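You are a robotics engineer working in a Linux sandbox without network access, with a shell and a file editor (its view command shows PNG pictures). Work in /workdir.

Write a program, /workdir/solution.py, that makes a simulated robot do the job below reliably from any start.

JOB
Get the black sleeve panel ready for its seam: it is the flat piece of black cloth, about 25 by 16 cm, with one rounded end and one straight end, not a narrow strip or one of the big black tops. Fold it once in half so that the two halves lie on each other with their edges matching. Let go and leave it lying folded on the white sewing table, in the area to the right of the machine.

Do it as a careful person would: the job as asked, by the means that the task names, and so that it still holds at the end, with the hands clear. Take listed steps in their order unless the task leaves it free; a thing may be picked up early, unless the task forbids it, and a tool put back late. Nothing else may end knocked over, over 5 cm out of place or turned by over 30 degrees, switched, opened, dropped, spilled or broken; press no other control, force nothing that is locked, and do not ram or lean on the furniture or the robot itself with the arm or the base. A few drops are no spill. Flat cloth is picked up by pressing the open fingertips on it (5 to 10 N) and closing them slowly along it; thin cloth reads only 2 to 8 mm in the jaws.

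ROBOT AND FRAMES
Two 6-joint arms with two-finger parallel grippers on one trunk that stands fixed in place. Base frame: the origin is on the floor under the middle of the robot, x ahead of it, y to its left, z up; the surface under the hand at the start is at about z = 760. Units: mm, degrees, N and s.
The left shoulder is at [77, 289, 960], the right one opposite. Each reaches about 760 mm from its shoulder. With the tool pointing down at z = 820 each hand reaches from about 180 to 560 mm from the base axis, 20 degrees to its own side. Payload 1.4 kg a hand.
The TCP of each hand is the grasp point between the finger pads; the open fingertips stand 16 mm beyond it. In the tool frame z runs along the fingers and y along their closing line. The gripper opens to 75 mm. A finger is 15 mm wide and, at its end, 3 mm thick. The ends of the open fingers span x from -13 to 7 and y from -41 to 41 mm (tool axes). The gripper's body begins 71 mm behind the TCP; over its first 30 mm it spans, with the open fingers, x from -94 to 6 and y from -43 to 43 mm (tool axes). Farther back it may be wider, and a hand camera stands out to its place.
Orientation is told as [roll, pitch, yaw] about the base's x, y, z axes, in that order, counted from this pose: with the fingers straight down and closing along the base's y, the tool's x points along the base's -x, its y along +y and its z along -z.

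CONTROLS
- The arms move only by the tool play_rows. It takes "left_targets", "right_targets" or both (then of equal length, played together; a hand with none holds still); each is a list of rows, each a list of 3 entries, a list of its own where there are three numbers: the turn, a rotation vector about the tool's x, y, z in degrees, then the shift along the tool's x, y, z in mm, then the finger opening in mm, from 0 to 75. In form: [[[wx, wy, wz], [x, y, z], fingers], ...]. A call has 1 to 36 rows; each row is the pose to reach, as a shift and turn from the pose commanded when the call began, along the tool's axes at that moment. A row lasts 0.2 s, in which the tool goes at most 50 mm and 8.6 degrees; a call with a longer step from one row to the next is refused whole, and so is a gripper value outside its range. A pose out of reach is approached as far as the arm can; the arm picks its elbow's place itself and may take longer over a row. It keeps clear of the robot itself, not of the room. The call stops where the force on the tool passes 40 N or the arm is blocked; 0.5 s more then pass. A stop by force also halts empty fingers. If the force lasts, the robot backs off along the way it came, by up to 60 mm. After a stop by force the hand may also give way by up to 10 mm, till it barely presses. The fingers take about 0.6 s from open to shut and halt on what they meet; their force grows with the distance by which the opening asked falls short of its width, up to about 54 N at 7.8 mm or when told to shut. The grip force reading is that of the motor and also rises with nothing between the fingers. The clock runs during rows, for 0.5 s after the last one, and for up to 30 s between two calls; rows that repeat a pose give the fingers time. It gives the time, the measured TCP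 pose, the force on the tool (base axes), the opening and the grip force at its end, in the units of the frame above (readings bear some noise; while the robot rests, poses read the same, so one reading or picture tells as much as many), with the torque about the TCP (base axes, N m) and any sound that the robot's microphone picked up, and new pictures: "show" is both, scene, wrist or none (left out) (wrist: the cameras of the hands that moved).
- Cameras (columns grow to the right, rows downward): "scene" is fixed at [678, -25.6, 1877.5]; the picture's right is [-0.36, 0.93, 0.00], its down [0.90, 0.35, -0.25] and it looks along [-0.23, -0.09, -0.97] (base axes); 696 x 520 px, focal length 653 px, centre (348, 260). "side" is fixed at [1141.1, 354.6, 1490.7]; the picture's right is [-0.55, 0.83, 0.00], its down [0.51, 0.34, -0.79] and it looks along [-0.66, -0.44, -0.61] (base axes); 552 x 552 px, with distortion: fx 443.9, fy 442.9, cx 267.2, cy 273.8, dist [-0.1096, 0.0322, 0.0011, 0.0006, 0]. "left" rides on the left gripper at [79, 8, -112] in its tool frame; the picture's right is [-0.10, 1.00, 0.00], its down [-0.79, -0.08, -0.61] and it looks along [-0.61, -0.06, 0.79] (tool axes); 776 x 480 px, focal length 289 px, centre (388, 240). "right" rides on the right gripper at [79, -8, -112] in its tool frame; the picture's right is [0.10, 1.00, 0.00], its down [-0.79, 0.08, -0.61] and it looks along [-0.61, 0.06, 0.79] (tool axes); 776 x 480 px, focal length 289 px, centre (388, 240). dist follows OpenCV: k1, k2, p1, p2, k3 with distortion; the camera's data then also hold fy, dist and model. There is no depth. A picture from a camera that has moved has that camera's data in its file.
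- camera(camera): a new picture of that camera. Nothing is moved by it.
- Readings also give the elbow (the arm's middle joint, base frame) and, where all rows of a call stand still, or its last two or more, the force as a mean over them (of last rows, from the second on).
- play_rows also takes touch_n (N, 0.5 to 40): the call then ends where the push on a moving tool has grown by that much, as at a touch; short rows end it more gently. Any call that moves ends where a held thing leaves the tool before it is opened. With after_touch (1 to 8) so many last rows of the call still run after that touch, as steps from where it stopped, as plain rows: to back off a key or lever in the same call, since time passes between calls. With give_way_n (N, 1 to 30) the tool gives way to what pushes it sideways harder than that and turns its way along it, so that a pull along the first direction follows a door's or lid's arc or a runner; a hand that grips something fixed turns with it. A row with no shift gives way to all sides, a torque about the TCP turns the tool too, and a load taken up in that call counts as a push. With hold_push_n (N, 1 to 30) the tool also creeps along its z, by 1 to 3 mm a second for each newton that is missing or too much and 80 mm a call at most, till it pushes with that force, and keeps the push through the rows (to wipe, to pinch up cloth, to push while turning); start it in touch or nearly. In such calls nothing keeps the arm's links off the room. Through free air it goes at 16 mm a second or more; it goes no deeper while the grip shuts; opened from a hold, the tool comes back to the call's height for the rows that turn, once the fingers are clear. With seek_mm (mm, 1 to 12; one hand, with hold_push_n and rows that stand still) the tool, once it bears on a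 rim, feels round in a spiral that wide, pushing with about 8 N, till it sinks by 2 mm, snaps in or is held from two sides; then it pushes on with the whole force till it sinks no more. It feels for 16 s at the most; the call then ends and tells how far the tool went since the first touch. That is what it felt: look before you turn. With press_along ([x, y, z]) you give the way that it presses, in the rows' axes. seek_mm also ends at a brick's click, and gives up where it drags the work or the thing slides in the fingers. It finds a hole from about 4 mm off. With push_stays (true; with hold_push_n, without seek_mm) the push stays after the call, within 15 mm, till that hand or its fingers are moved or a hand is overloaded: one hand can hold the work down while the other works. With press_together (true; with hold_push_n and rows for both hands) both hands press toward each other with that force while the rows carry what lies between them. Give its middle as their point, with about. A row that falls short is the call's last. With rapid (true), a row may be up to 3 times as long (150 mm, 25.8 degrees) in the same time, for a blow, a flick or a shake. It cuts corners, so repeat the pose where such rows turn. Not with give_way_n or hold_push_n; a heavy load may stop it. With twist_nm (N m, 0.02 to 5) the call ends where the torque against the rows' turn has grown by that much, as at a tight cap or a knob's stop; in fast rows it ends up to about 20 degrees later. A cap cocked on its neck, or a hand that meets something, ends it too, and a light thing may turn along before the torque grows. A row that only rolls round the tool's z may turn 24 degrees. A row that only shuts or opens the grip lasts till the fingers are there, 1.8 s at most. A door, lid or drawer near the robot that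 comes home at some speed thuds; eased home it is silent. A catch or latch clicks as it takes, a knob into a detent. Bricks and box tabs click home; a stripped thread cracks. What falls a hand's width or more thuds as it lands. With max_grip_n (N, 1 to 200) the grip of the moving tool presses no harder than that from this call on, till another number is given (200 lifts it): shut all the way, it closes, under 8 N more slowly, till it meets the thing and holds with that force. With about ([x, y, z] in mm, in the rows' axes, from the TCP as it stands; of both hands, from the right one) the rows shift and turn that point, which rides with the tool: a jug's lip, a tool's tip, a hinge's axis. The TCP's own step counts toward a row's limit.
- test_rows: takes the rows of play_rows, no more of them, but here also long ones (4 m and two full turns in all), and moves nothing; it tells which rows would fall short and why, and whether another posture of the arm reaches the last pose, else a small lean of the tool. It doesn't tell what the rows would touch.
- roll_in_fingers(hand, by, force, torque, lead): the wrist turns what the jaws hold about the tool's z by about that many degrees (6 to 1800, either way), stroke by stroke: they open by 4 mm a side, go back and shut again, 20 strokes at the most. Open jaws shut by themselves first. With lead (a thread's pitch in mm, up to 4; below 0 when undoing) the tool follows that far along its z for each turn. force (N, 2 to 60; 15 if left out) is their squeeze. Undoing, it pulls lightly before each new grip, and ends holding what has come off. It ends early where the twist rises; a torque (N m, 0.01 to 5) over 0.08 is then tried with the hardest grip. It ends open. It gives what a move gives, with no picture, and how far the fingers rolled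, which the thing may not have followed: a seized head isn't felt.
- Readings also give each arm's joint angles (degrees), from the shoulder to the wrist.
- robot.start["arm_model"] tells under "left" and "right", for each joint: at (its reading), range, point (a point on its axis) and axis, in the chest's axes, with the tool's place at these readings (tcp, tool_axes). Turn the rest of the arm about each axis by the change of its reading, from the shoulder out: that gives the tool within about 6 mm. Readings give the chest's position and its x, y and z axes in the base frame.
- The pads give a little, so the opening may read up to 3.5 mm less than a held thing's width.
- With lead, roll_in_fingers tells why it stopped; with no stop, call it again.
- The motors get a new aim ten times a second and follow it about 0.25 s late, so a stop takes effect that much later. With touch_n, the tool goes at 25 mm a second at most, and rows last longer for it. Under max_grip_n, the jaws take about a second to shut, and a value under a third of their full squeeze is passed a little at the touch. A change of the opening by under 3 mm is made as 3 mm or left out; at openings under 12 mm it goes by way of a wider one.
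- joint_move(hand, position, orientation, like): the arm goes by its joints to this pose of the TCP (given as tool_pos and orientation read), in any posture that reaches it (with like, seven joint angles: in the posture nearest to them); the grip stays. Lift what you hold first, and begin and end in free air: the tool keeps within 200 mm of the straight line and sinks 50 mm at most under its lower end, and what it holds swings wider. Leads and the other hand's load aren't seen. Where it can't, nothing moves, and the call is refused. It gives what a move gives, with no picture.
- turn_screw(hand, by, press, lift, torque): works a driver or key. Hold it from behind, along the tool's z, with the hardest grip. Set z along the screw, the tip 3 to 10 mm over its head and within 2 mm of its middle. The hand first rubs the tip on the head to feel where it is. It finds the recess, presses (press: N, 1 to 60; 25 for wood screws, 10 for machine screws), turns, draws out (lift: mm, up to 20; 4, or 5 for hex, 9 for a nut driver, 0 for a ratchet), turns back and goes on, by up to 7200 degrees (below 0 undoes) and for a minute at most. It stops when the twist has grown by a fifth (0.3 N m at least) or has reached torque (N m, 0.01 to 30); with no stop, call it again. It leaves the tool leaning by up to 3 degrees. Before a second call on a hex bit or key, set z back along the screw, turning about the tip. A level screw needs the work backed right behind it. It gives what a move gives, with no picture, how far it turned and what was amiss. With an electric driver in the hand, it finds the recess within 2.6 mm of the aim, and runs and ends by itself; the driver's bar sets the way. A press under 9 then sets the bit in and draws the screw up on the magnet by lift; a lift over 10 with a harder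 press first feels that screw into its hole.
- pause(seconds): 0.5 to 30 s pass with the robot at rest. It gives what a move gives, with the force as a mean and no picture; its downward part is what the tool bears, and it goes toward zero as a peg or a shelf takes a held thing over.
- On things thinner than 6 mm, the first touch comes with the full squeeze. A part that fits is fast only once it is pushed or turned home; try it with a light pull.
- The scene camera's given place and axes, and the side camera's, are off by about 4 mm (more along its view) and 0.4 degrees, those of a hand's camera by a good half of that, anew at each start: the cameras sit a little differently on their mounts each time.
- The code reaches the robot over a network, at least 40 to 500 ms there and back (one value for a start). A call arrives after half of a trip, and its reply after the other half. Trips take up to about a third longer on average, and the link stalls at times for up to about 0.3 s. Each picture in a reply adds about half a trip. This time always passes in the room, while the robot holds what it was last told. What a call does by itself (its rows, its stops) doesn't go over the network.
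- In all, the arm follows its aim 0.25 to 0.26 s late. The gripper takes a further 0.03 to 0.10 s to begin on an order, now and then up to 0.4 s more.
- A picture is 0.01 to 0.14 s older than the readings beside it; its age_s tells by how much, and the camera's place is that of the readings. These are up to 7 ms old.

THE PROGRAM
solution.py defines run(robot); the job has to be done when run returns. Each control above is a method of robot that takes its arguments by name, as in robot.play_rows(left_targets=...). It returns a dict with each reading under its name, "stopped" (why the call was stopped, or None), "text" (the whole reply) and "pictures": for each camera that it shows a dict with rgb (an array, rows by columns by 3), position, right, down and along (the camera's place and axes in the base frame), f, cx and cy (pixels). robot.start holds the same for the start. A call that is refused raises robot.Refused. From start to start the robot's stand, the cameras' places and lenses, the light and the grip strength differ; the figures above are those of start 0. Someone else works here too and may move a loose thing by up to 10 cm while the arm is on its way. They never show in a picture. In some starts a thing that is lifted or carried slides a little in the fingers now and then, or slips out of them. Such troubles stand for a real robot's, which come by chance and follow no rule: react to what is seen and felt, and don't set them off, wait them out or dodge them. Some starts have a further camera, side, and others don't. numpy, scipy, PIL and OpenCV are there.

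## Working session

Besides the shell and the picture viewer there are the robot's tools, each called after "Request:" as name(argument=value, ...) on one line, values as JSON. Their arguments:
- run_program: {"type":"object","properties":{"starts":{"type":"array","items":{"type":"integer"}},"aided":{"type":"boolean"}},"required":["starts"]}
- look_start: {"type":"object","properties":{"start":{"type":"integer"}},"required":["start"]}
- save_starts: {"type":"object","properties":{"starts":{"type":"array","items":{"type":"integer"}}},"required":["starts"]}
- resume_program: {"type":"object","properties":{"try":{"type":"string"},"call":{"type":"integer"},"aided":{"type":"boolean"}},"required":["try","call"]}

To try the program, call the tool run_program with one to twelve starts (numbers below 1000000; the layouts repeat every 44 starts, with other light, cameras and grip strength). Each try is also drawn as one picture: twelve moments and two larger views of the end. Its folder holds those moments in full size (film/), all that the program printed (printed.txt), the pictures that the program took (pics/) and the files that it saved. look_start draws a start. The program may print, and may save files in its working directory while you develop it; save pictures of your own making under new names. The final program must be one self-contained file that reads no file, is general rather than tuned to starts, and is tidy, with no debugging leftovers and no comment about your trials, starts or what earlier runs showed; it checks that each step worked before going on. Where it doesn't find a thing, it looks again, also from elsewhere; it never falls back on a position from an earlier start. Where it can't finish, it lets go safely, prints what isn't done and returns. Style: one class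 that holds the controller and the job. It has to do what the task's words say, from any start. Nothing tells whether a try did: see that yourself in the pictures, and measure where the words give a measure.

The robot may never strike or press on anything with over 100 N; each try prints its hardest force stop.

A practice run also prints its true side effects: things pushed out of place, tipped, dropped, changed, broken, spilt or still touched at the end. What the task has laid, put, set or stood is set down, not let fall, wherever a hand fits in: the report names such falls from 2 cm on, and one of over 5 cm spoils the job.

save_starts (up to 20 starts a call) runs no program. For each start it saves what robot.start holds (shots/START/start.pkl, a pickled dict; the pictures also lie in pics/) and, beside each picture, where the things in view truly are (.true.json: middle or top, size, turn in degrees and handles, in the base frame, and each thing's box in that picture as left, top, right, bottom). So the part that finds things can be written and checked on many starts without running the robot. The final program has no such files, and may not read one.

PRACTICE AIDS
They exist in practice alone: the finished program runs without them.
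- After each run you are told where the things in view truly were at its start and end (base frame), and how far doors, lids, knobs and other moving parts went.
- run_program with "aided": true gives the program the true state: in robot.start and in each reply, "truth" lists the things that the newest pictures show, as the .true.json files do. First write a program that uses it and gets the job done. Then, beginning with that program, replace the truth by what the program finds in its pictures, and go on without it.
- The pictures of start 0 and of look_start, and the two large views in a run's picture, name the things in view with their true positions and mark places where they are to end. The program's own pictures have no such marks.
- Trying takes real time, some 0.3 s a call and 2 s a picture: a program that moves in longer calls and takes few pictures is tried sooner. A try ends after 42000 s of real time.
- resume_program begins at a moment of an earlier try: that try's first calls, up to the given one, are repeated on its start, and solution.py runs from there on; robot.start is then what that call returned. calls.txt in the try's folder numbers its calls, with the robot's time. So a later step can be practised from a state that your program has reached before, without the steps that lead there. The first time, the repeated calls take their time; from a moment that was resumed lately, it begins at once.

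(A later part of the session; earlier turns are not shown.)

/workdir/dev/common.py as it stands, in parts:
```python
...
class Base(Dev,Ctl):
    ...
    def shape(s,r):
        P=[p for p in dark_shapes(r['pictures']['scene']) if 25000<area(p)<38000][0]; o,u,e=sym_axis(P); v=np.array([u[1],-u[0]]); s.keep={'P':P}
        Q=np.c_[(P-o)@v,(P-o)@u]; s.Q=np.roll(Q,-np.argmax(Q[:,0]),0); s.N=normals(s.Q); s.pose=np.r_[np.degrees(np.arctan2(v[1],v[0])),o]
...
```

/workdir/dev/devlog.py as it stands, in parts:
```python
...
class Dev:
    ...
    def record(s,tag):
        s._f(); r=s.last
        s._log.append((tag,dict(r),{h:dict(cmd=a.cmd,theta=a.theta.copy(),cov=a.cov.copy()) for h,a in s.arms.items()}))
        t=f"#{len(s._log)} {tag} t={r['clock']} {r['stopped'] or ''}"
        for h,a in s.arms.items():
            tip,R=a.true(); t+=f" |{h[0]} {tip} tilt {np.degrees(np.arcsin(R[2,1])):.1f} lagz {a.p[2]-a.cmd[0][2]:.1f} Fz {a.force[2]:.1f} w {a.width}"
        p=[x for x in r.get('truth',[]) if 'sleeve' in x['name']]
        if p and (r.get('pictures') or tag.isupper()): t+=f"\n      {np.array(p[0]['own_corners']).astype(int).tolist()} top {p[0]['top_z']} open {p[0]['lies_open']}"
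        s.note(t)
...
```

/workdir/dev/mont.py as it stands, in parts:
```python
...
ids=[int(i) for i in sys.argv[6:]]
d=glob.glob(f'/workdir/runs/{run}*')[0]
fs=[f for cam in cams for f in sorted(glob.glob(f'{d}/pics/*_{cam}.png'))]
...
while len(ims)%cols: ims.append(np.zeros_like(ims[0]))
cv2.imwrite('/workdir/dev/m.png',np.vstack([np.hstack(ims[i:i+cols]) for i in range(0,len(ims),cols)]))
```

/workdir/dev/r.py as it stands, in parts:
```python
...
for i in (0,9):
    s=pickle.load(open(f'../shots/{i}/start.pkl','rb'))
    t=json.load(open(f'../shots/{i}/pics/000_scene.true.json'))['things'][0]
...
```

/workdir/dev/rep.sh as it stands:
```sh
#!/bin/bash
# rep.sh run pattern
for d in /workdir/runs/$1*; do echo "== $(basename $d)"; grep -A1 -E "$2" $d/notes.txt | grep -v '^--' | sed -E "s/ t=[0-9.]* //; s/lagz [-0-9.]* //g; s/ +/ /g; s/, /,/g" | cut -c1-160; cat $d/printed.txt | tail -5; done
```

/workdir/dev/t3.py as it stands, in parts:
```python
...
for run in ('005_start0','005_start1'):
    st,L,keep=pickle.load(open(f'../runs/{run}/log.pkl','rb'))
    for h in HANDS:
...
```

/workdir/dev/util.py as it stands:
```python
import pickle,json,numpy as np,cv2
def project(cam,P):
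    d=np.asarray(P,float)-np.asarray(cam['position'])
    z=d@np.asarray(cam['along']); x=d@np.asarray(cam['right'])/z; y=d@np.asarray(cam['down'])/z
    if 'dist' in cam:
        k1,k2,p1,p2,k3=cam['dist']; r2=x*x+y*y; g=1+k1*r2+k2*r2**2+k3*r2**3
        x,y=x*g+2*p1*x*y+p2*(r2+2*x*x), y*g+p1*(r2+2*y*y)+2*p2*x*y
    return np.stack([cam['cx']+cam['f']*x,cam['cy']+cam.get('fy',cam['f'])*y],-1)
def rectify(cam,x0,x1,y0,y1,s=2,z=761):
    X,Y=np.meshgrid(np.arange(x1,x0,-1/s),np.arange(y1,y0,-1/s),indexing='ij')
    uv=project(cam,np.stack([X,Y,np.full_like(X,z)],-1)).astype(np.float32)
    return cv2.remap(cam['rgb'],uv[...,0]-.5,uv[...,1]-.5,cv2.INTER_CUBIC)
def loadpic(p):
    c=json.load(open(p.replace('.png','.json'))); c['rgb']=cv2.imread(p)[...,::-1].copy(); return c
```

Request:
run_program(starts=[0,2,3], aided=true)

```text
start 0: the program ran to its end; ended at 50 s after 21 calls; force stops 0; side effects: none; picture: runs/007_start0/film.png
truly, at the start (base frame, mm): cut sleeve panel middle [430.0, -70.0, 761.0], its own corners [[364.0, -182.0, 761.0], [495.0, -181.0, 761.0], [509.0, -7.0, 761.0], [356.0, 0.0, 761.0]], 100% lying open; sewing table wing top [570.0, -70.0, 760.0], turned -90.0 degrees; feather trim middle [438.0, 230.0, 761.0], its own corners [[420.0, 359.0, 761.0], [420.0, 101.0, 761.0], [450.0, 99.0, 761.0], [450.0, 361.0, 761.0]], 100% lying open; feather trim middle [508.0, 225.0, 761.0], its own corners [[495.0, 351.0, 761.0], [500.0, 98.0, 761.0], [530.0, 102.0, 761.0], [525.0, 349.0, 761.0]], 100% lying open; handwheel middle [515.0, 408.0, 910.0], turned to 0.0 degrees (shut 0.0, open 360.0); lint brush middle [630.0, 157.0, 765.0], turned -82.0 degrees; empty bobbin middle [594.0, 330.0, 768.0], turned -90.0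 degrees; bobbin middle [624.0, 296.0, 768.0], turned -90.0 degrees; bobbin tray middle [610.0, 330.0, 767.0], turned -90.0 degrees; empty bobbin middle [594.0, 364.0, 768.0], turned -90.0 degrees; reverse lever middle [431.0, 500.0, 816.0], turned to -0.0 degrees (shut 0.0, open 24.0); bobbin middle [627.0, 360.0, 768.0], turned -90.0 degrees
truly, at the end (base frame, mm): cut sleeve panel middle [394.0, -117.0, 763.0], its own corners [[301.0, -201.0, 761.0], [359.0, -208.0, 768.0], [433.0, -60.0, 768.0], [364.0, -29.0, 761.0]], 80% lying open; sewing table wing top [570.0, -70.0, 760.0], turned -90.0 degrees; feather trim middle [438.0, 230.0, 761.0], its own corners [[420.0, 359.0, 761.0], [420.0, 101.0, 761.0], [450.0, 99.0, 761.0], [450.0, 361.0, 761.0]], 100% lying open; handwheel middle [515.0, 408.0, 910.0], turned to 0.0 degrees (shut 0.0, open 360.0); reverse lever middle [431.0, 500.0, 816.0], turned to -0.0 degrees (shut 0.0, open 24.0); stitch length dial middle [453.0, 520.0, 858.0], turned to 0.0 degrees (shut -90.0, open 90.0); feather trim middle [508.0, 225.0, 761.0], its own corners [[495.0, 351.0, 761.0], [500.0, 98.0, 761.0], [530.0, 102.0, 761.0], [525.0, 349.0, 761.0]], 100% lying open; iron heat dial middle [575.0, -470.0, 848.0], turned to 0.0 degrees (shut 0.0, open 270.0); iron middle [560.0, -470.0, 845.0], turned 0.0 degrees; silicone iron rest middle [560.0, -470.0, 764.0], turned -90.0 degrees; empty bobbin middle [594.0, 330.0, 768.0], turned -90.0 degrees; empty bobbin middle [594.0, 364.0, 768.0], turned -90.0 degrees; bobbin tray middle [610.0, 330.0, 767.0], turned -90.0 degrees; bobbin middle [624.0, 296.0, 768.0], turned -90.0 degrees; bobbin middle [627.0, 360.0, 768.0], turned -90.0 degrees; iron cord middle [621.0, -376.0, 769.0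]
truly, parts that move: handwheel turns from 0 (shut) to 360 (open) degrees: 0 at the start, 0 to 0 on the way, 0 at the end; reverse lever turns from 0 (shut) to 24 (open) degrees: -0 at the start, -0 to -0 on the way, -0 at the end; iron heat dial turns from 0 (shut) to 270 (open) degrees: 0 at the start, 0 to 0 on the way, 0 at the end; side table isolator turns from 0 (shut) to 90 (open) degrees: 90 at the start, 90 to 90 on the way, 90 at the end; stitch length dial turns from -90 (shut) to 90 (open) degrees: 0 at the start, 0 to 0 on the way, 0 at the end

start 2: the program ran to its end; ended at 54 s after 21 calls; force stops 0; side effects: none; picture: runs/007_start2/film.png
truly, at the start (base frame, mm): cut sleeve panel middle [430.0, -20.0, 761.0], its own corners [[364.0, -132.0, 761.0], [495.0, -131.0, 761.0], [509.0, 43.0, 761.0], [356.0, 50.0, 761.0]], 100% lying open; sewing table wing top [570.0, -20.0, 760.0], turned -90.0 degrees; feather trim middle [438.0, 280.0, 761.0], its own corners [[420.0, 409.0, 761.0], [420.0, 151.0, 761.0], [450.0, 149.0, 761.0], [450.0, 411.0, 761.0]], 100% lying open; feather trim middle [508.0, 275.0, 761.0], its own corners [[495.0, 401.0, 761.0], [500.0, 148.0, 761.0], [530.0, 152.0, 761.0], [525.0, 399.0, 761.0]], 100% lying open; handwheel middle [515.0, 458.0, 910.0], turned to 0.0 degrees (shut 0.0, open 360.0); lint brush middle [630.0, 207.0, 765.0], turned -82.0 degrees; iron cord middle [621.0, -326.0, 769.0]; iron heat dial middle [575.0, -420.0, 848.0], turned to 0.0 degrees (shut 0.0, open 270.0); empty bobbin middle [594.0, 380.0, 768.0], turned -90.0 degrees; bobbin middle [624.0, 346.0, 768.0], turned -90.0 degrees; iron middle [560.0, -420.0, 845.0], turned 0.0 degrees; power switch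 middle [451.0, 542.0, 936.0], turned to 14.0 degrees (shut -14.0, open 14.0); silicone iron rest middle [560.0, -420.0, 764.0], turned -90.0 degrees; bobbin tray middle [610.0, 380.0, 767.0], turned -90.0 degrees; empty bobbin middle [594.0, 414.0, 768.0], turned -90.0 degrees; reverse lever middle [431.0, 550.0, 816.0], turned to -0.0 degrees (shut 0.0, open 24.0)
truly, at the end (base frame, mm): cut sleeve panel middle [464.0, -3.0, 763.0], its own corners [[421.0, -110.0, 761.0], [422.0, -99.0, 766.0], [433.0, 64.0, 766.0], [441.0, 71.0, 761.0]], 55% lying open; sewing table wing top [570.0, -20.0, 760.0], turned -90.0 degrees; feather trim middle [438.0, 280.0, 761.0], its own corners [[420.0, 409.0, 761.0], [420.0, 151.0, 761.0], [450.0, 149.0, 761.0], [450.0, 411.0, 761.0]], 100% lying open; handwheel middle [515.0, 458.0, 910.0], turned to 0.0 degrees (shut 0.0, open 360.0); power switch middle [451.0, 542.0, 936.0], turned to 14.0 degrees (shut -14.0, open 14.0); feather trim middle [508.0, 275.0, 761.0], its own corners [[495.0, 401.0, 761.0], [500.0, 148.0, 761.0], [530.0, 152.0, 761.0], [525.0, 399.0, 761.0]], 100% lying open; reverse lever middle [431.0, 550.0, 816.0], turned to -0.0 degrees (shut 0.0, open 24.0); stitch length dial middle [453.0, 570.0, 858.0], turned to 0.0 degrees (shut -90.0, open 90.0); iron heat dial middle [575.0, -420.0, 848.0], turned to 0.0 degrees (shut 0.0, open 270.0); sew button middle [452.0, 605.0, 936.0], slid to -0.0 (shut 0.0, open 3.0); iron middle [560.0, -420.0, 845.0], turned 0.0 degrees; silicone iron rest middle [560.0, -420.0, 764.0], turned -90.0 degrees; bobbin winder latch middle [520.0, 570.0, 993.0], turned to 0.0 degrees (shut 0.0, open 26.0); empty bobbin middle [594.0, 380.0, 768.0], turned -90.0 degrees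; empty bobbin middle [594.0, 414.0, 768.0], turned -90.0 degrees; bobbin tray middle [610.0, 380.0, 767.0], turned -90.0 degrees
truly, parts that move: handwheel turns from 0 (shut) to 360 (open) degrees: 0 at the start, 0 to 0 on the way, 0 at the end; iron heat dial turns from 0 (shut) to 270 (open) degrees: 0 at the start, 0 to 0 on the way, 0 at the end; power switch turns from -14 (shut) to 14 (open) degrees: 14 at the start, 14 to 14 on the way, 14 at the end; reverse lever turns from 0 (shut) to 24 (open) degrees: -0 at the start, -0 to -0 on the way, -0 at the end; stitch length dial turns from -90 (shut) to 90 (open) degrees: 0 at the start, 0 to 0 on the way, 0 at the end; bobbin winder latch turns from 0 (shut) to 26 (open) degrees: 0 at the start, 0 to 0 on the way, 0 at the end; side table isolator turns from 0 (shut) to 90 (open) degrees: 90 at the start, 90 to 90 on the way, 90 at the end; sew button slides from 0 (shut) to 3 (open) mm: -0 at the start, -0 to -0 on the way, -0 at the end

start 3: the program ran to its end; ended at 55 s after 21 calls; force stops 0; side effects: none; picture: runs/007_start3/film.png
truly, at the start (base frame, mm): cut sleeve panel middle [430.0, -70.0, 761.0], its own corners [[364.0, -182.0, 761.0], [495.0, -181.0, 761.0], [509.0, -7.0, 761.0], [356.0, 0.0, 761.0]], 100% lying open; sewing table wing top [570.0, -70.0, 760.0], turned -90.0 degrees; iron cord middle [621.0, -376.0, 769.0]; iron heat dial middle [575.0, -470.0, 848.0], turned to 0.0 degrees (shut 0.0, open 270.0); feather trim middle [438.0, 230.0, 761.0], its own corners [[420.0, 359.0, 761.0], [420.0, 101.0, 761.0], [450.0, 99.0, 761.0], [450.0, 361.0, 761.0]], 100% lying open; iron middle [560.0, -470.0, 845.0], turned 0.0 degrees; silicone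 iron rest middle [560.0, -470.0, 764.0], turned -90.0 degrees; feather trim middle [508.0, 225.0, 761.0], its own corners [[495.0, 351.0, 761.0], [500.0, 98.0, 761.0], [530.0, 102.0, 761.0], [525.0, 349.0, 761.0]], 100% lying open; mug middle [795.0, -230.0, 807.0], turned 110.0 degrees; thread cone middle [790.0, -125.0, 817.0], turned -90.0 degrees; lint brush middle [630.0, 157.0, 765.0], turned -82.0 degrees; handwheel middle [515.0, 408.0, 910.0], turned to 0.0 degrees (shut 0.0, open 360.0); iron plug middle [788.0, -400.0, 810.0], turned -90.0 degrees; thread cone middle [785.0, -35.0, 817.0], turned -90.0 degrees
truly, at the end (base frame, mm): cut sleeve panel middle [424.0, -38.0, 766.0], its own corners [[423.0, -152.0, 761.0], [517.0, -67.0, 774.0], [376.0, 9.0, 778.0], [374.0, 9.0, 761.0]], 63% lying open; sewing table wing top [570.0, -70.0, 760.0], turned -90.0 degrees; power switch middle [451.0, 492.0, 936.0], turned to 14.0 degrees (shut -14.0, open 14.0); feather trim middle [438.0, 230.0, 761.0], its own corners [[420.0, 359.0, 761.0], [420.0, 101.0, 761.0], [450.0, 99.0, 761.0], [450.0, 361.0, 761.0]], 100% lying open; handwheel middle [515.0, 408.0, 910.0], turned to 0.0 degrees (shut 0.0, open 360.0); reverse lever middle [431.0, 500.0, 816.0], turned to -0.0 degrees (shut 0.0, open 24.0); stitch length dial middle [453.0, 520.0, 858.0], turned to 0.0 degrees (shut -90.0, open 90.0); sew button middle [452.0, 555.0, 936.0], slid to -0.0 (shut 0.0, open 3.0); feather trim middle [508.0, 225.0, 761.0], its own corners [[495.0, 351.0, 761.0], [500.0, 98.0, 761.0], [530.0, 102.0, 761.0], [525.0, 349.0, 761.0]], 100% lying open; bobbin winder latch middle [520.0, 520.0, 993.0], turned to 0.0 degrees (shut 0.0, open 26.0); winder spindle middle [515.0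, 550.0, 985.0], turned to 0.0 degrees (shut 0.0, open 360.0); iron heat dial middle [575.0, -470.0, 848.0], turned to 0.0 degrees (shut 0.0, open 270.0); iron middle [560.0, -470.0, 845.0], turned 0.0 degrees; silicone iron rest middle [560.0, -470.0, 764.0], turned -90.0 degrees; empty bobbin middle [594.0, 330.0, 768.0], turned -90.0 degrees; empty bobbin middle [594.0, 364.0, 768.0], turned -90.0 degrees
truly, parts that move: iron heat dial turns from 0 (shut) to 270 (open) degrees: 0 at the start, 0 to 0 on the way, 0 at the end; handwheel turns from 0 (shut) to 360 (open) degrees: 0 at the start, 0 to 0 on the way, 0 at the end; power switch turns from -14 (shut) to 14 (open) degrees: 14 at the start, 14 to 14 on the way, 14 at the end; reverse lever turns from 0 (shut) to 24 (open) degrees: -0 at the start, -0 to -0 on the way, -0 at the end; stitch length dial turns from -90 (shut) to 90 (open) degrees: 0 at the start, 0 to 0 on the way, 0 at the end; sew button slides from 0 (shut) to 3 (open) mm: -0 at the start, -0 to -0 on the way, -0 at the end; bobbin winder latch turns from 0 (shut) to 26 (open) degrees: 0 at the start, 0 to 0 on the way, 0 at the end; winder spindle turns from 0 (shut) to 360 (open) degrees: 0 at the start, 0 to 0 on the way, 0 at the end
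```

```bash
cd /workdir; dev/rep.sh 007 'LIFT|CARRY|laid|OPEN|back|where' ; cat > dev/mont2.py <<'E'
import sys,glob,cv2,numpy as np,os,pickle
# mont2.py run tags(regex) crop scale
import re
out=[]
x0,y0,x1,y1=map(int,sys.argv[3].split(',')); sc=float(sys.argv[4])
for run in sys.argv[1].split(','):
  d=glob.glob(f'/workdir/runs/{run}*')[0]; st,L,k=pickle.load(open(d+'/log.pkl','rb'))
  for cam in (sys.argv[5].split(',') if len(sys.argv)>5 else ('right','left')):
    row=[]
    for i,(tag,r,A) in enumerate(L):
        if re.search(sys.argv[2],f'#{i+1} {tag}') and cam in r.get('pictures',{}):
            im=r['pictures'][cam]['rgb'][y0:y1,x0:x1,::-1]; im=cv2.GaussianBlur(im,(0,0),.7)/np.percentile(im,97); im=(255*np.clip(im,0,1)**0.45).astype(np.uint8)
            im=cv2.resize(im,None,fx=sc,fy=sc,interpolation=cv2.INTER_AREA if sc<1 else cv2.INTER_CUBIC)
            cv2.putText(im,f'{run[4:]} {i+1} {tag} {cam[0]}',(3,15),0,0.5,(0,0,255),1); row.append(im)
    if row: out.append(np.hstack(row))
W=max(o.shape[1] for o in out)
cv2.imwrite('/workdir/dev/m.png',np.vstack([np.pad(o,((0,0),(0,W-o.shape[1]),(0,0))) for o in out]))
E
python3 dev/mont2.py 007_start0,007_start2 'CARRY|laid|back|#20' 180,0,600,320 0.75
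```

```text
== 007_start0
#9 LIFT |l [495.1 -27.8 782.2] tilt -3.5 Fz -0.1 w 1.2 |r [ 480.2 -177.5 783.7] tilt 3.6 Fz -1.3 w 1.3
 [[378,-196,761],[479,-179,784],[495,-11,788],[357,-15,761]] top 790.0 open 0.96
 where (array([ 3.4,435.1,-87.5]),277,0.97,1.21)
#10 CARRY60 |l [461. -32.7 809.8] tilt -0.3 Fz -0.2 w 1.2 |r [ 463.6 -184.7 801.6] tilt 0.2 Fz -0.8 w 1.3
 [[371,-201,761],[462,-185,802],[460,-15,816],[351,-20,761]] top 816.0 open 0.82
#11 CARRY90stopped in row 9 (left hand): the held thing left the tool; the commanded pose is now the measured one |l [429.7 -32. 819.5] tilt 13.7 Fz 0.0 w 0.0 |
 [[352,-210,761],[436,-189,811],[505,-45,761],[354,-28,761]] top 816.0 open 0.94
 where (array([ -3.7,424.3,-111.8]),239,0.98,0.99)
#12 CARRY120 |l [393.1 -51.5 805.7] tilt 27.1 Fz -1.0 w 0.0 |r [ 388.3 -213.1 802. ] tilt -27.2 Fz -1.1 w 0.9
 [[303,-201,761],[385,-213,803],[499,-92,772],[363,-29,761]] top 807.0 open 0.92
#13 CARRY150 |l [370.1 -49.9 783.3] tilt 36.7 Fz 2.0 w 0.0 |r [ 366.5 -212.3 779.4] tilt -36.2 Fz 1.9 w 0.9
 [[301,-201,761],[363,-212,780],[455,-70,794],[364,-29,761]] top 794.0 open 0.82
 where (array([ -4.7,419.9,-127.4]),49,0.47,1.98)
#14 LAY |l [359.8 -49.4 761.5] tilt 36.8 Fz 2.2 w 0.0 |r [ 360.4 -210.5 763.9] tilt -36.7 Fz 2.2 w 0.9
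#17 laid |l [364.2 -55.7 770.6] tilt 38.1 Fz -2.3 w 0.0 |r [ 364.9 -209.2 769.8] tilt -37.7 Fz -2.7 w 0.9
 [[301,-201,761],[362,-209,771],[434,-60,772],[364,-29,761]] top 778.0 open 0.8
#18 OPEN |l [364.6 -56.2 771.1] tilt 38.2 Fz -2.3 w 12.0 |r [ 365.3 -209.5 770.3] tilt -37.9 Fz -3.0 w 12.0
 [[301,-201,761],[360,-208,771],[433,-60,767],[364,-29,761]] top 776.0 open 0.8
#19 back |l [332. -51.6 789. ] tilt 36.9 Fz -2.4 w 12.0 |r [ 332.2 -211.4 793.5] tilt -37.0 Fz -2.3 w 12.0
 [[301,-201,761],[359,-208,768],[433,-60,768],[364,-29,761]] top 777.0 open 0.8
== 007_start2
#9 LIFT |l [511.9 11.8 818.8] tilt 0.4 Fz -0.4 w 1.5 |r [ 497.3 -116.1 813.4] tilt -0.1 Fz -1.2 w 1.5
 [[401,-131,761],[492,-119,813],[509,25,824],[398,51,761]] top 825.0 open 0.82
 where (array([ -1.7,471.5,-26.2]),245,0.89,1.04)
#10 CARRY60 |l [515.8 17. 853.1] tilt 3.2 Fz -1.3 w 1.5 |r [ 506.8 -118.8 836.9] tilt -3.3 Fz -0.8 w 1.5
 [[427,-119,761],[501,-121,836],[513,29,858],[445,62,761]] top 859.0 open 0.61
#11 CARRY90 |l [481.3 19.3 864.9] tilt 20.1 Fz 0.3 w 1.1 |r [ 477.7 -120.2 846.7] tilt -20.1 Fz -1.3 w 1.5
 [[425,-120,761],[471,-123,846],[475,32,871],[446,61,761]] top 871.0 open 0.39
 where (array([ -9.3,512. ,-25.2]),215,0.91,0.91)
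#12 CARRY120 |l [495.6 24. 853. ] tilt 37.6 Fz -0.5 w 1.1 |r [ 480.5 -112.4 838. ] tilt -36.7 Fz -1.4 w 1.5
 [[424,-114,761],[472,-115,837],[487,37,859],[443,67,761]] top 859.0 open 0.45
#13 CARRY150 |l [475.6 26.2 825.7] tilt 48.5 Fz 2.2 w 1.1 |r [ 462.8 -109.5 815. ] tilt -47.1 Fz 1.8 w 1.5
 [[420,-114,761],[455,-112,814],[466,40,832],[442,67,761]] top 832.0 open 0.52
 where (array([ -9.7,508.1,-21. ]),200,1.0,0.8)
#14 LAY |l [465.2 31.3 802.3] tilt 48.5 Fz 1.5 w 1.1 |r [ 453.4 -102.5 799.7] tilt -47.3 Fz 2.4 w 1.5
#17 laid |l [452.2 39.9 773.9] tilt 45.0 Fz 1.9 w 1.1 |r [ 440.5 -111.8 773.9] tilt -45.1 Fz 1.8 w 1.5
 [[421,-115,761],[432,-113,774],[443,53,781],[441,66,761]] top 781.0 open 0.54
#18 OPEN |l [451.9 41.1 772.9] tilt 44.8 Fz 1.2 w 12.2 |r [ 440.2 -112.7 773. ] tilt -45.0 Fz 2.1 w 12.5
 [[421,-110,761],[428,-96,778],[437,63,775],[441,71,761]] top 779.0 open 0.54
#19 back |l [432.8 30.8 827.7] tilt 49.1 Fz -2.1 w 12.2 |r [ 422.5 -105. 825.9] tilt -48.0 Fz -3.1 w 12.5
 [[421,-110,761],[422,-99,766],[433,64,766],[441,71,761]] top 771.0 open 0.55
== 007_start3
#10 LIFT |l [504.9 -37.2 819. ] tilt -0.1 Fz -0.5 w 1.5 |r [ 497.5 -169.3 812.6] tilt -0.4 Fz 0.1 w 0.0
 [[376,-165,761],[506,-160,761],[507,-22,825],[398,13,761]] top 825.0 open 0.87
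 where (array([ -8.9,450.1,-62.6]),185,0.7,2.28)
#11 CARRY60 |l [496.6 -22. 844.1] tilt 3.3 Fz 0.8 w 1.4 |r [ 471.4 -159.2 831.1] tilt -3.5 Fz 0.2 w 0.0
 [[410,-150,761],[533,-110,761],[499,-8,850],[415,22,761]] top 851.0 open 0.74
#12 CARRY90 |l [465. -17.5 855.1] tilt 11.0 Fz -0.1 w 1.3 |r [ 447.9 -156.2 838. ] tilt -11.3 Fz 0.4 w 0.0
 [[418,-149,761],[528,-82,761],[466,-3,861],[405,15,761]] top 862.0 open 0.64
 where (array([-19.2,451.9,-76.5]),105,0.41,0.88)
#13 CARRY120 |l [435.2 -12.9 845.3] tilt 18.2 Fz -1.3 w 1.3 |r [ 423.1 -152.1 830.1] tilt -18.7 Fz -0.8 w 0.0
 [[423,-152,761],[520,-66,761],[435,2,851],[375,8,761]] top 852.0 open 0.66
#14 CARRY150 |l [413.8 -10.6 821.6] tilt 23.3 Fz 1.1 w 1.3 |r [ 404. -149. 806.] tilt -22.7 Fz 0.2 w 0.0
 [[424,-152,761],[520,-65,761],[413,4,828],[374,8,761]] top 829.0 open 0.65
 where (array([ -5.9,440.4,-75.8]),128,0.61,0.71)
#15 LAY |l [391.3 -26.2 798.5] tilt 23.3 Fz 1.5 w 1.3 |r [ 393.7 -162. 791.7] tilt -23.4 Fz 2.1 w 0.0
#17 laid |l [381.9 -15.7 767.4] tilt 19.9 Fz 0.8 w 1.3 |r [ 377.9 -170. 767.2] tilt -19.9 Fz 1.7 w 0.0
 [[423,-152,761],[507,-72,791],[381,-1,775],[374,9,761]] top 792.0 open 0.6
#18 OPEN |l [382.2 -15.5 767.4] tilt 20.0 Fz 1.0 w 12.3 |r [ 378. -170. 767.3] tilt -20.0 Fz 0.6 w 12.0
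 [[423,-152,761],[513,-69,782],[381,-3,781],[374,9,761]] top 789.0 open 0.62
#19 back |l [362. -25.2 820.1] tilt 23.5 Fz -1.6 w 12.3 |r [ 363.2 -163.3 813.5] tilt -24.0 Fz -0.9 w 12.0
 [[423,-152,761],[517,-67,774],[376,9,778],[374,9,761]] top 793.0 open 0.63
```

View /workdir/dev/m.png

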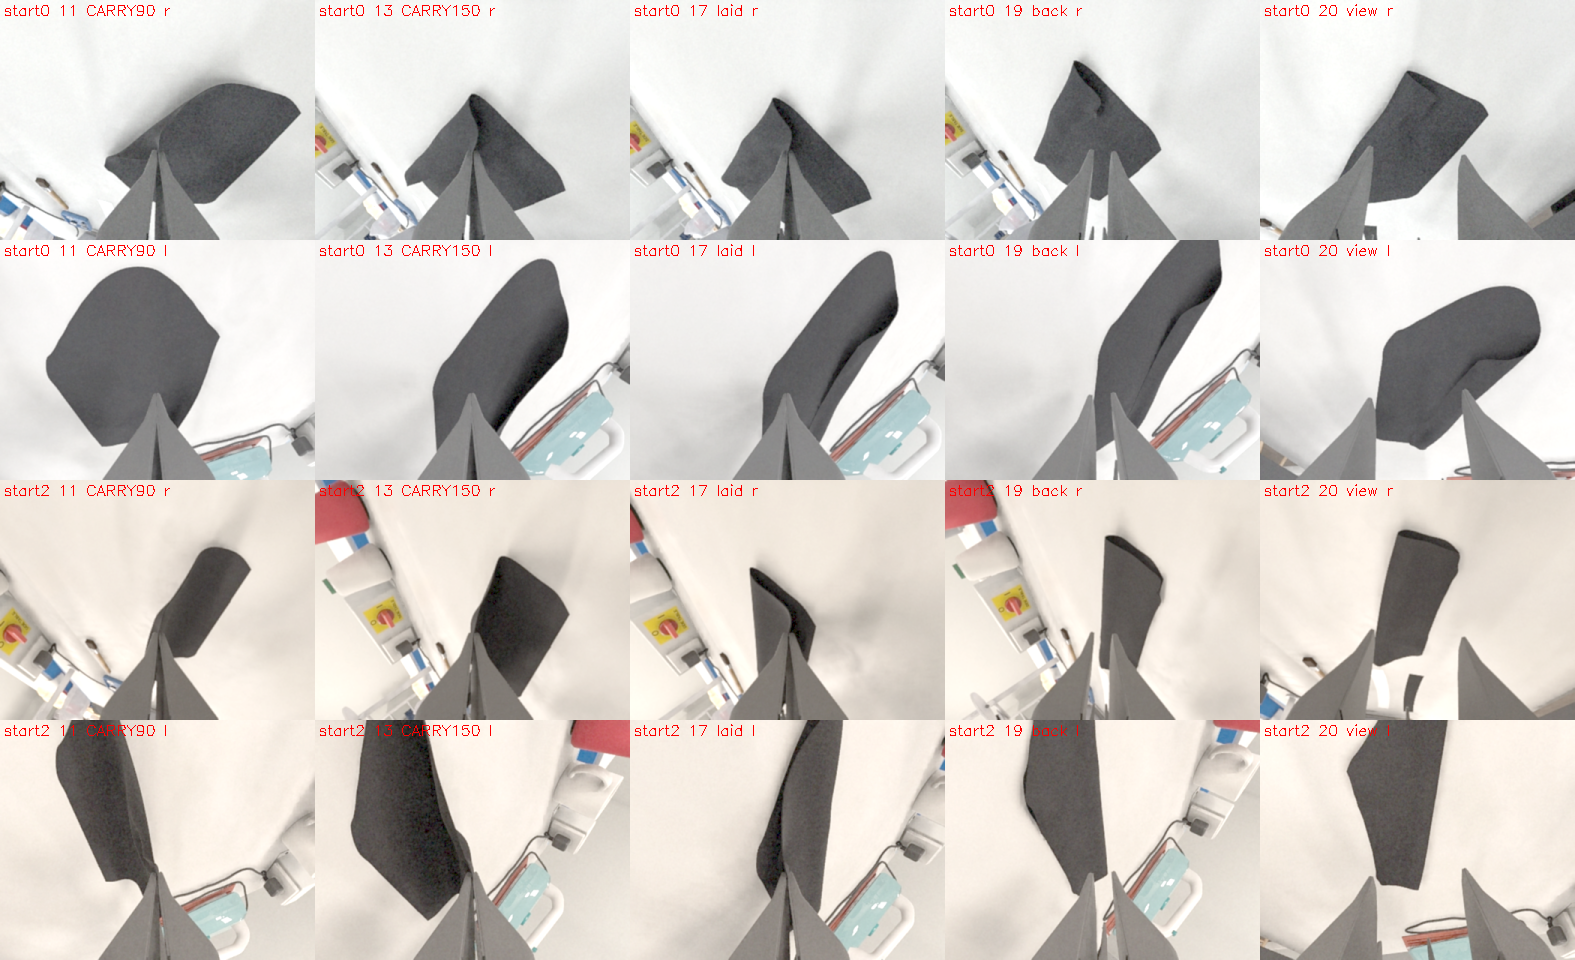

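```bash
cd /workdir; for r in 007_start0 007_start2 007_start3; do grep -E 'hover|settle|press|close|LIFT' runs/$r/notes.txt | head -7| cut -c1-330; done; python3 - <<'E'
import pickle
st,L,k=pickle.load(open('runs/007_start2/log.pkl','rb'))
for tag,r,A in L[6:9]:
    print(tag,[l for l in r['text'].split('\n') if not l.startswith(('left_','right_','chest','clock'))], r['left_gripper_force'],r['right_gripper_force'])
E
```

```text
#5 hover t=11.5  |l [505.7 -24.1 769.5] tilt -3.1 lagz 5.2 Fz 1.8 w 21.8 |r [ 492.1 -179.1  767.3] tilt 3.3 lagz 2.1 Fz 1.2 w 21.4
#6 settle t=12.2  |l [505.7 -24.1 769.6] tilt -3.1 lagz 5.3 Fz 1.5 w 21.8 |r [ 494.6 -178.5  768.5] tilt 3.0 lagz 2.2 Fz 1.2 w 21.4
#7 press t=14.8  |l [505.2 -24.1 757.6] tilt -3.0 lagz 36.3 Fz 9.4 w 21.8 |r [ 494.5 -179.4  761. ] tilt 2.6 lagz 29.3 Fz 10.0 w 21.4
#8 close t=22.4  |l [506.9 -26.6 757.9] tilt -2.6 lagz 36.8 Fz 9.8 w 1.7 |r [ 493.5 -178.3  761. ] tilt 2.7 lagz 29.6 Fz 9.3 w 1.4
#9 LIFT t=25.7  |l [495.1 -27.8 782.2] tilt -3.5 lagz -6.5 Fz -0.1 w 1.2 |r [ 480.2 -177.5  783.7] tilt 3.6 lagz -4.2 Fz -1.3 w 1.3
#15 settle t=39.5  |l [362.5 -51.4 764.8] tilt 37.4 lagz -14.1 Fz -3.2 w 0.0 |r [ 367.8 -208.5  769.7] tilt -37.7 lagz -6.3 Fz 1.4 w 0.9
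#16 settle t=40.3  |l [364.2 -55.7 770.6] tilt 38.1 lagz -13.8 Fz -2.2 w 0.0 |r [ 365.  -209.2  769.9] tilt -37.8 lagz -4.6 Fz -3.4 w 0.9
#5 hover t=12.4  |l [508.4  26.8 768.6] tilt -3.2 lagz 3.9 Fz 0.0 w 22.0 |r [ 495.7 -126.9  769. ] tilt 3.3 lagz 4.0 Fz 1.4 w 22.0
#6 settle t=13.3  |l [510.1  25.5 767.5] tilt -3.1 lagz 4.2 Fz 1.5 w 22.0 |r [ 496.1 -127.7  769.4] tilt 3.3 lagz 4.3 Fz 1.1 w 22.0
#7 press t=15.9  |l [508.8  26.8 759.8] tilt -2.9 lagz 35.8 Fz 9.5 w 21.7 |r [ 496.5 -128.   761. ] tilt 2.9 lagz 31.3 Fz 10.2 w 22.0
#8 close t=23.6 stopped in row 6 (left hand): the held thing left the tool; the commanded pose is now the measured one |l [511.5  21.2 762.7] tilt -2.4 lagz 38.8 Fz 1.5 w 3.4 |r [ 496.6 -123.3  763.7] tilt 2.8 lagz 34.3 Fz 0.3 w 3.4
#9 LIFT t=27.2  |l [511.9  11.8 818.8] tilt 0.4 lagz 29.4 Fz -0.4 w 1.5 |r [ 497.3 -116.1  813.4] tilt -0.1 lagz 25.4 Fz -1.2 w 1.5
#15 settle t=42.0  |l [455.   38.8 778. ] tilt 45.6 lagz 36.2 Fz 2.8 w 1.1 |r [ 440.9 -109.5  775.6] tilt -45.3 lagz 32.1 Fz 2.0 w 1.5
#16 settle t=42.9  |l [452.2  39.9 773.8] tilt 45.0 lagz 35.8 Fz 4.1 w 1.1 |r [ 440.5 -111.8  773.9] tilt -45.1 lagz 31.7 Fz 1.6 w 1.5
#5 hover t=13.9  |l [505.1 -21.6 769.2] tilt -2.9 lagz 4.9 Fz 0.8 w 21.6 |r [ 495.1 -174.3  767.5] tilt 2.7 lagz 2.3 Fz 1.2 w 22.0
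#6 settle t=15.1  |l [505.1 -21.6 769.3] tilt -2.9 lagz 5.0 Fz -0.1 w 21.6 |r [ 490.7 -176.1  765.1] tilt 3.4 lagz -5.7 Fz -0.3 w 22.0
#7 settle t=16.2  |l [505.1 -21.5 769.2] tilt -2.9 lagz 4.9 Fz -0.6 w 21.6 |r [ 492.1 -175.5  767.7] tilt 3.3 lagz -6.7 Fz -1.3 w 22.0
#8 press t=19.4  |l [504.4 -21.  758.1] tilt -3.0 lagz 36.4 Fz 9.7 w 21.6 |r [ 493.8 -176.2  760.6] tilt 2.8 lagz 29.4 Fz 10.0 w 22.0
#9 close t=22.0 stopped in row 5 (right hand): the held thing left the tool; the commanded pose is now the measured one |l [505.7 -26.8 760.8] tilt -3.1 lagz 39.1 Fz 1.0 w 6.9 |r [ 494.5 -173.6  763.3] tilt 2.8 lagz 32.3 Fz 0.3 w 7.6
#10 LIFT t=26.1  |l [504.9 -37.2 819. ] tilt -0.1 lagz 29.7 Fz -0.5 w 1.5 |r [ 497.5 -169.3  812.6] tilt -0.4 lagz 24.5 Fz 0.1 w 0.0
#16 settle t=41.8  |l [381.9 -15.5 767.3] tilt 19.9 lagz 30.1 Fz 1.5 w 1.3 |r [ 378.8 -169.5  768.5] tilt -20.2 lagz 23.9 Fz 3.5 w 0.0
press ["left joints allow a turn about the tool's z of: [60.0, -180.0]", "right joints allow a turn about the tool's z of: [190.0, -50.0]"] 0.0 0.1
close ["left joints allow a turn about the tool's z of: [60.0, -180.0]", "right joints allow a turn about the tool's z of: [190.0, -50.0]", 'stopped in row 6 (left hand): the held thing left the tool; the commanded pose is now the measured one'] 0.1 0.0
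LIFT ["left joints allow a turn about the tool's z of: [60.0, -180.0]", "right joints allow a turn about the tool's z of: [190.0, -50.0]"] 54.7 54.7
```

```bash
cd /workdir; python3 - <<'E'
import pickle
for run in ('005_start0','006_start0','006_start2','007_start0','007_start2','007_start3'):
    st,L,k=pickle.load(open(f'runs/{run}/log.pkl','rb'))
    print(run,[(tag[:7],r['left_gripper_width'],r['left_gripper_force'],r['right_gripper_width'],r['right_gripper_force'],*(['STOP'] if r['stopped'] else [])) for tag,r,A in L if tag.lower()[:4] in('clos','lift','carr','laid')])
E
```

```text
005_start0 [('close', 1.6, 0.4, 2.0, 3.7), ('lift', 0.0, 41.9, 2.0, 2.9), ('carry', 0.0, 41.5, 2.0, 3.4), ('carry', 0.0, 41.1, 2.0, 3.3), ('laid', 0.0, 41.8, 2.0, 3.3)]
006_start0 [('close', 0.8, 53.7, 1.0, 53.5), ('LIFT', 0.4, 54.1, 1.0, 53.9), ('close', 1.7, 53.9, 1.2, 53.9), ('LIFT', 1.6, 54.3, 1.0, 53.9), ('close', 0.0, 32.5, 0.0, 41.7), ('LIFT', 0.0, 31.7, 0.0, 41.7), ('close', 1.6, 53.7, 2.0, 3.8), ('LIFT', 1.4, 54.2, 2.0, 3.6), ('close', 1.7, 54.3, 1.7, 54.0), ('LIFT', 1.7, 54.2, 1.6, 53.6)]
006_start2 [('close', 1.5, 55.2, 1.5, 55.3), ('LIFT', 1.5, 55.0, 1.5, 55.3), ('close', 0.0, 42.1, 0.0, 42.4), ('LIFT', 0.0, 42.2, 0.0, 42.2), ('close', 0.0, 42.8, 0.0, 42.8), ('LIFT', 0.0, 42.6, 0.0, 42.7), ('close', 1.9, 55.1, 1.5, 54.8), ('LIFT', 1.5, 55.4, 1.5, 55.0), ('close', 1.9, 37.0, 1.9, 39.1), ('LIFT', 1.9, 37.5, 1.9, 38.8)]
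007_start0 [('close', 1.7, 21.6, 1.4, 53.9), ('LIFT', 1.2, 19.4, 1.3, 54.2), ('CARRY60', 1.2, 19.2, 1.3, 54.3), ('CARRY90', 0.0, 2.0, 1.3, 53.5, 'STOP'), ('CARRY12', 0.0, 1.4, 0.9, 54.1), ('CARRY15', 0.0, 1.9, 0.9, 54.0), ('laid', 0.0, 1.7, 0.9, 54.5)]
007_start2 [('close', 3.4, 0.1, 3.4, 0.0, 'STOP'), ('LIFT', 1.5, 54.7, 1.5, 54.7), ('CARRY60', 1.5, 55.5, 1.5, 55.1), ('CARRY90', 1.1, 54.6, 1.5, 54.6), ('CARRY12', 1.1, 54.7, 1.5, 54.7), ('CARRY15', 1.1, 55.3, 1.5, 55.6), ('laid', 1.1, 54.9, 1.5, 55.3)]
007_start3 [('close', 6.9, 0.1, 7.6, 0.0, 'STOP'), ('LIFT', 1.5, 45.6, 0.0, 38.0), ('CARRY60', 1.4, 44.4, 0.0, 38.2), ('CARRY90', 1.3, 44.7, 0.0, 38.8), ('CARRY12', 1.3, 43.8, 0.0, 39.0), ('CARRY15', 1.3, 43.7, 0.0, 38.3), ('laid', 1.3, 43.6, 0.0, 38.3)]
```

```bash
cd /workdir/dev; cat > r2.py <<'E'
from util import *
out=[]
for i in (1,10):
    s=pickle.load(open(f'../shots/{i}/start.pkl','rb'))
    im=rectify(s['pictures']['scene'],100,1000,-620,700,s=.65,z=760)
    f=lambda x,y:(int((700-y)*.65),int((1000-x)*.65))
    cv2.rectangle(im,f(620-170,-20-440),f(620+170,-20+440),(255,0,0),1)
    for x in range(200,1000,100): cv2.putText(im,str(x),f(x,690),0,.4,(255,255,0),1); cv2.line(im,f(x,700),f(x,600),(255,255,0),1)
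    for y in range(-500,700,100): cv2.putText(im,str(y),f(110,y),0,.4,(255,255,0),1); cv2.line(im,f(100,y),f(160,y),(255,255,0),1)
    out.append(im)
cv2.imwrite('m.png',np.hstack(out)[...,::-1])
E
python3 r2.py
```

```text
(no output)
```

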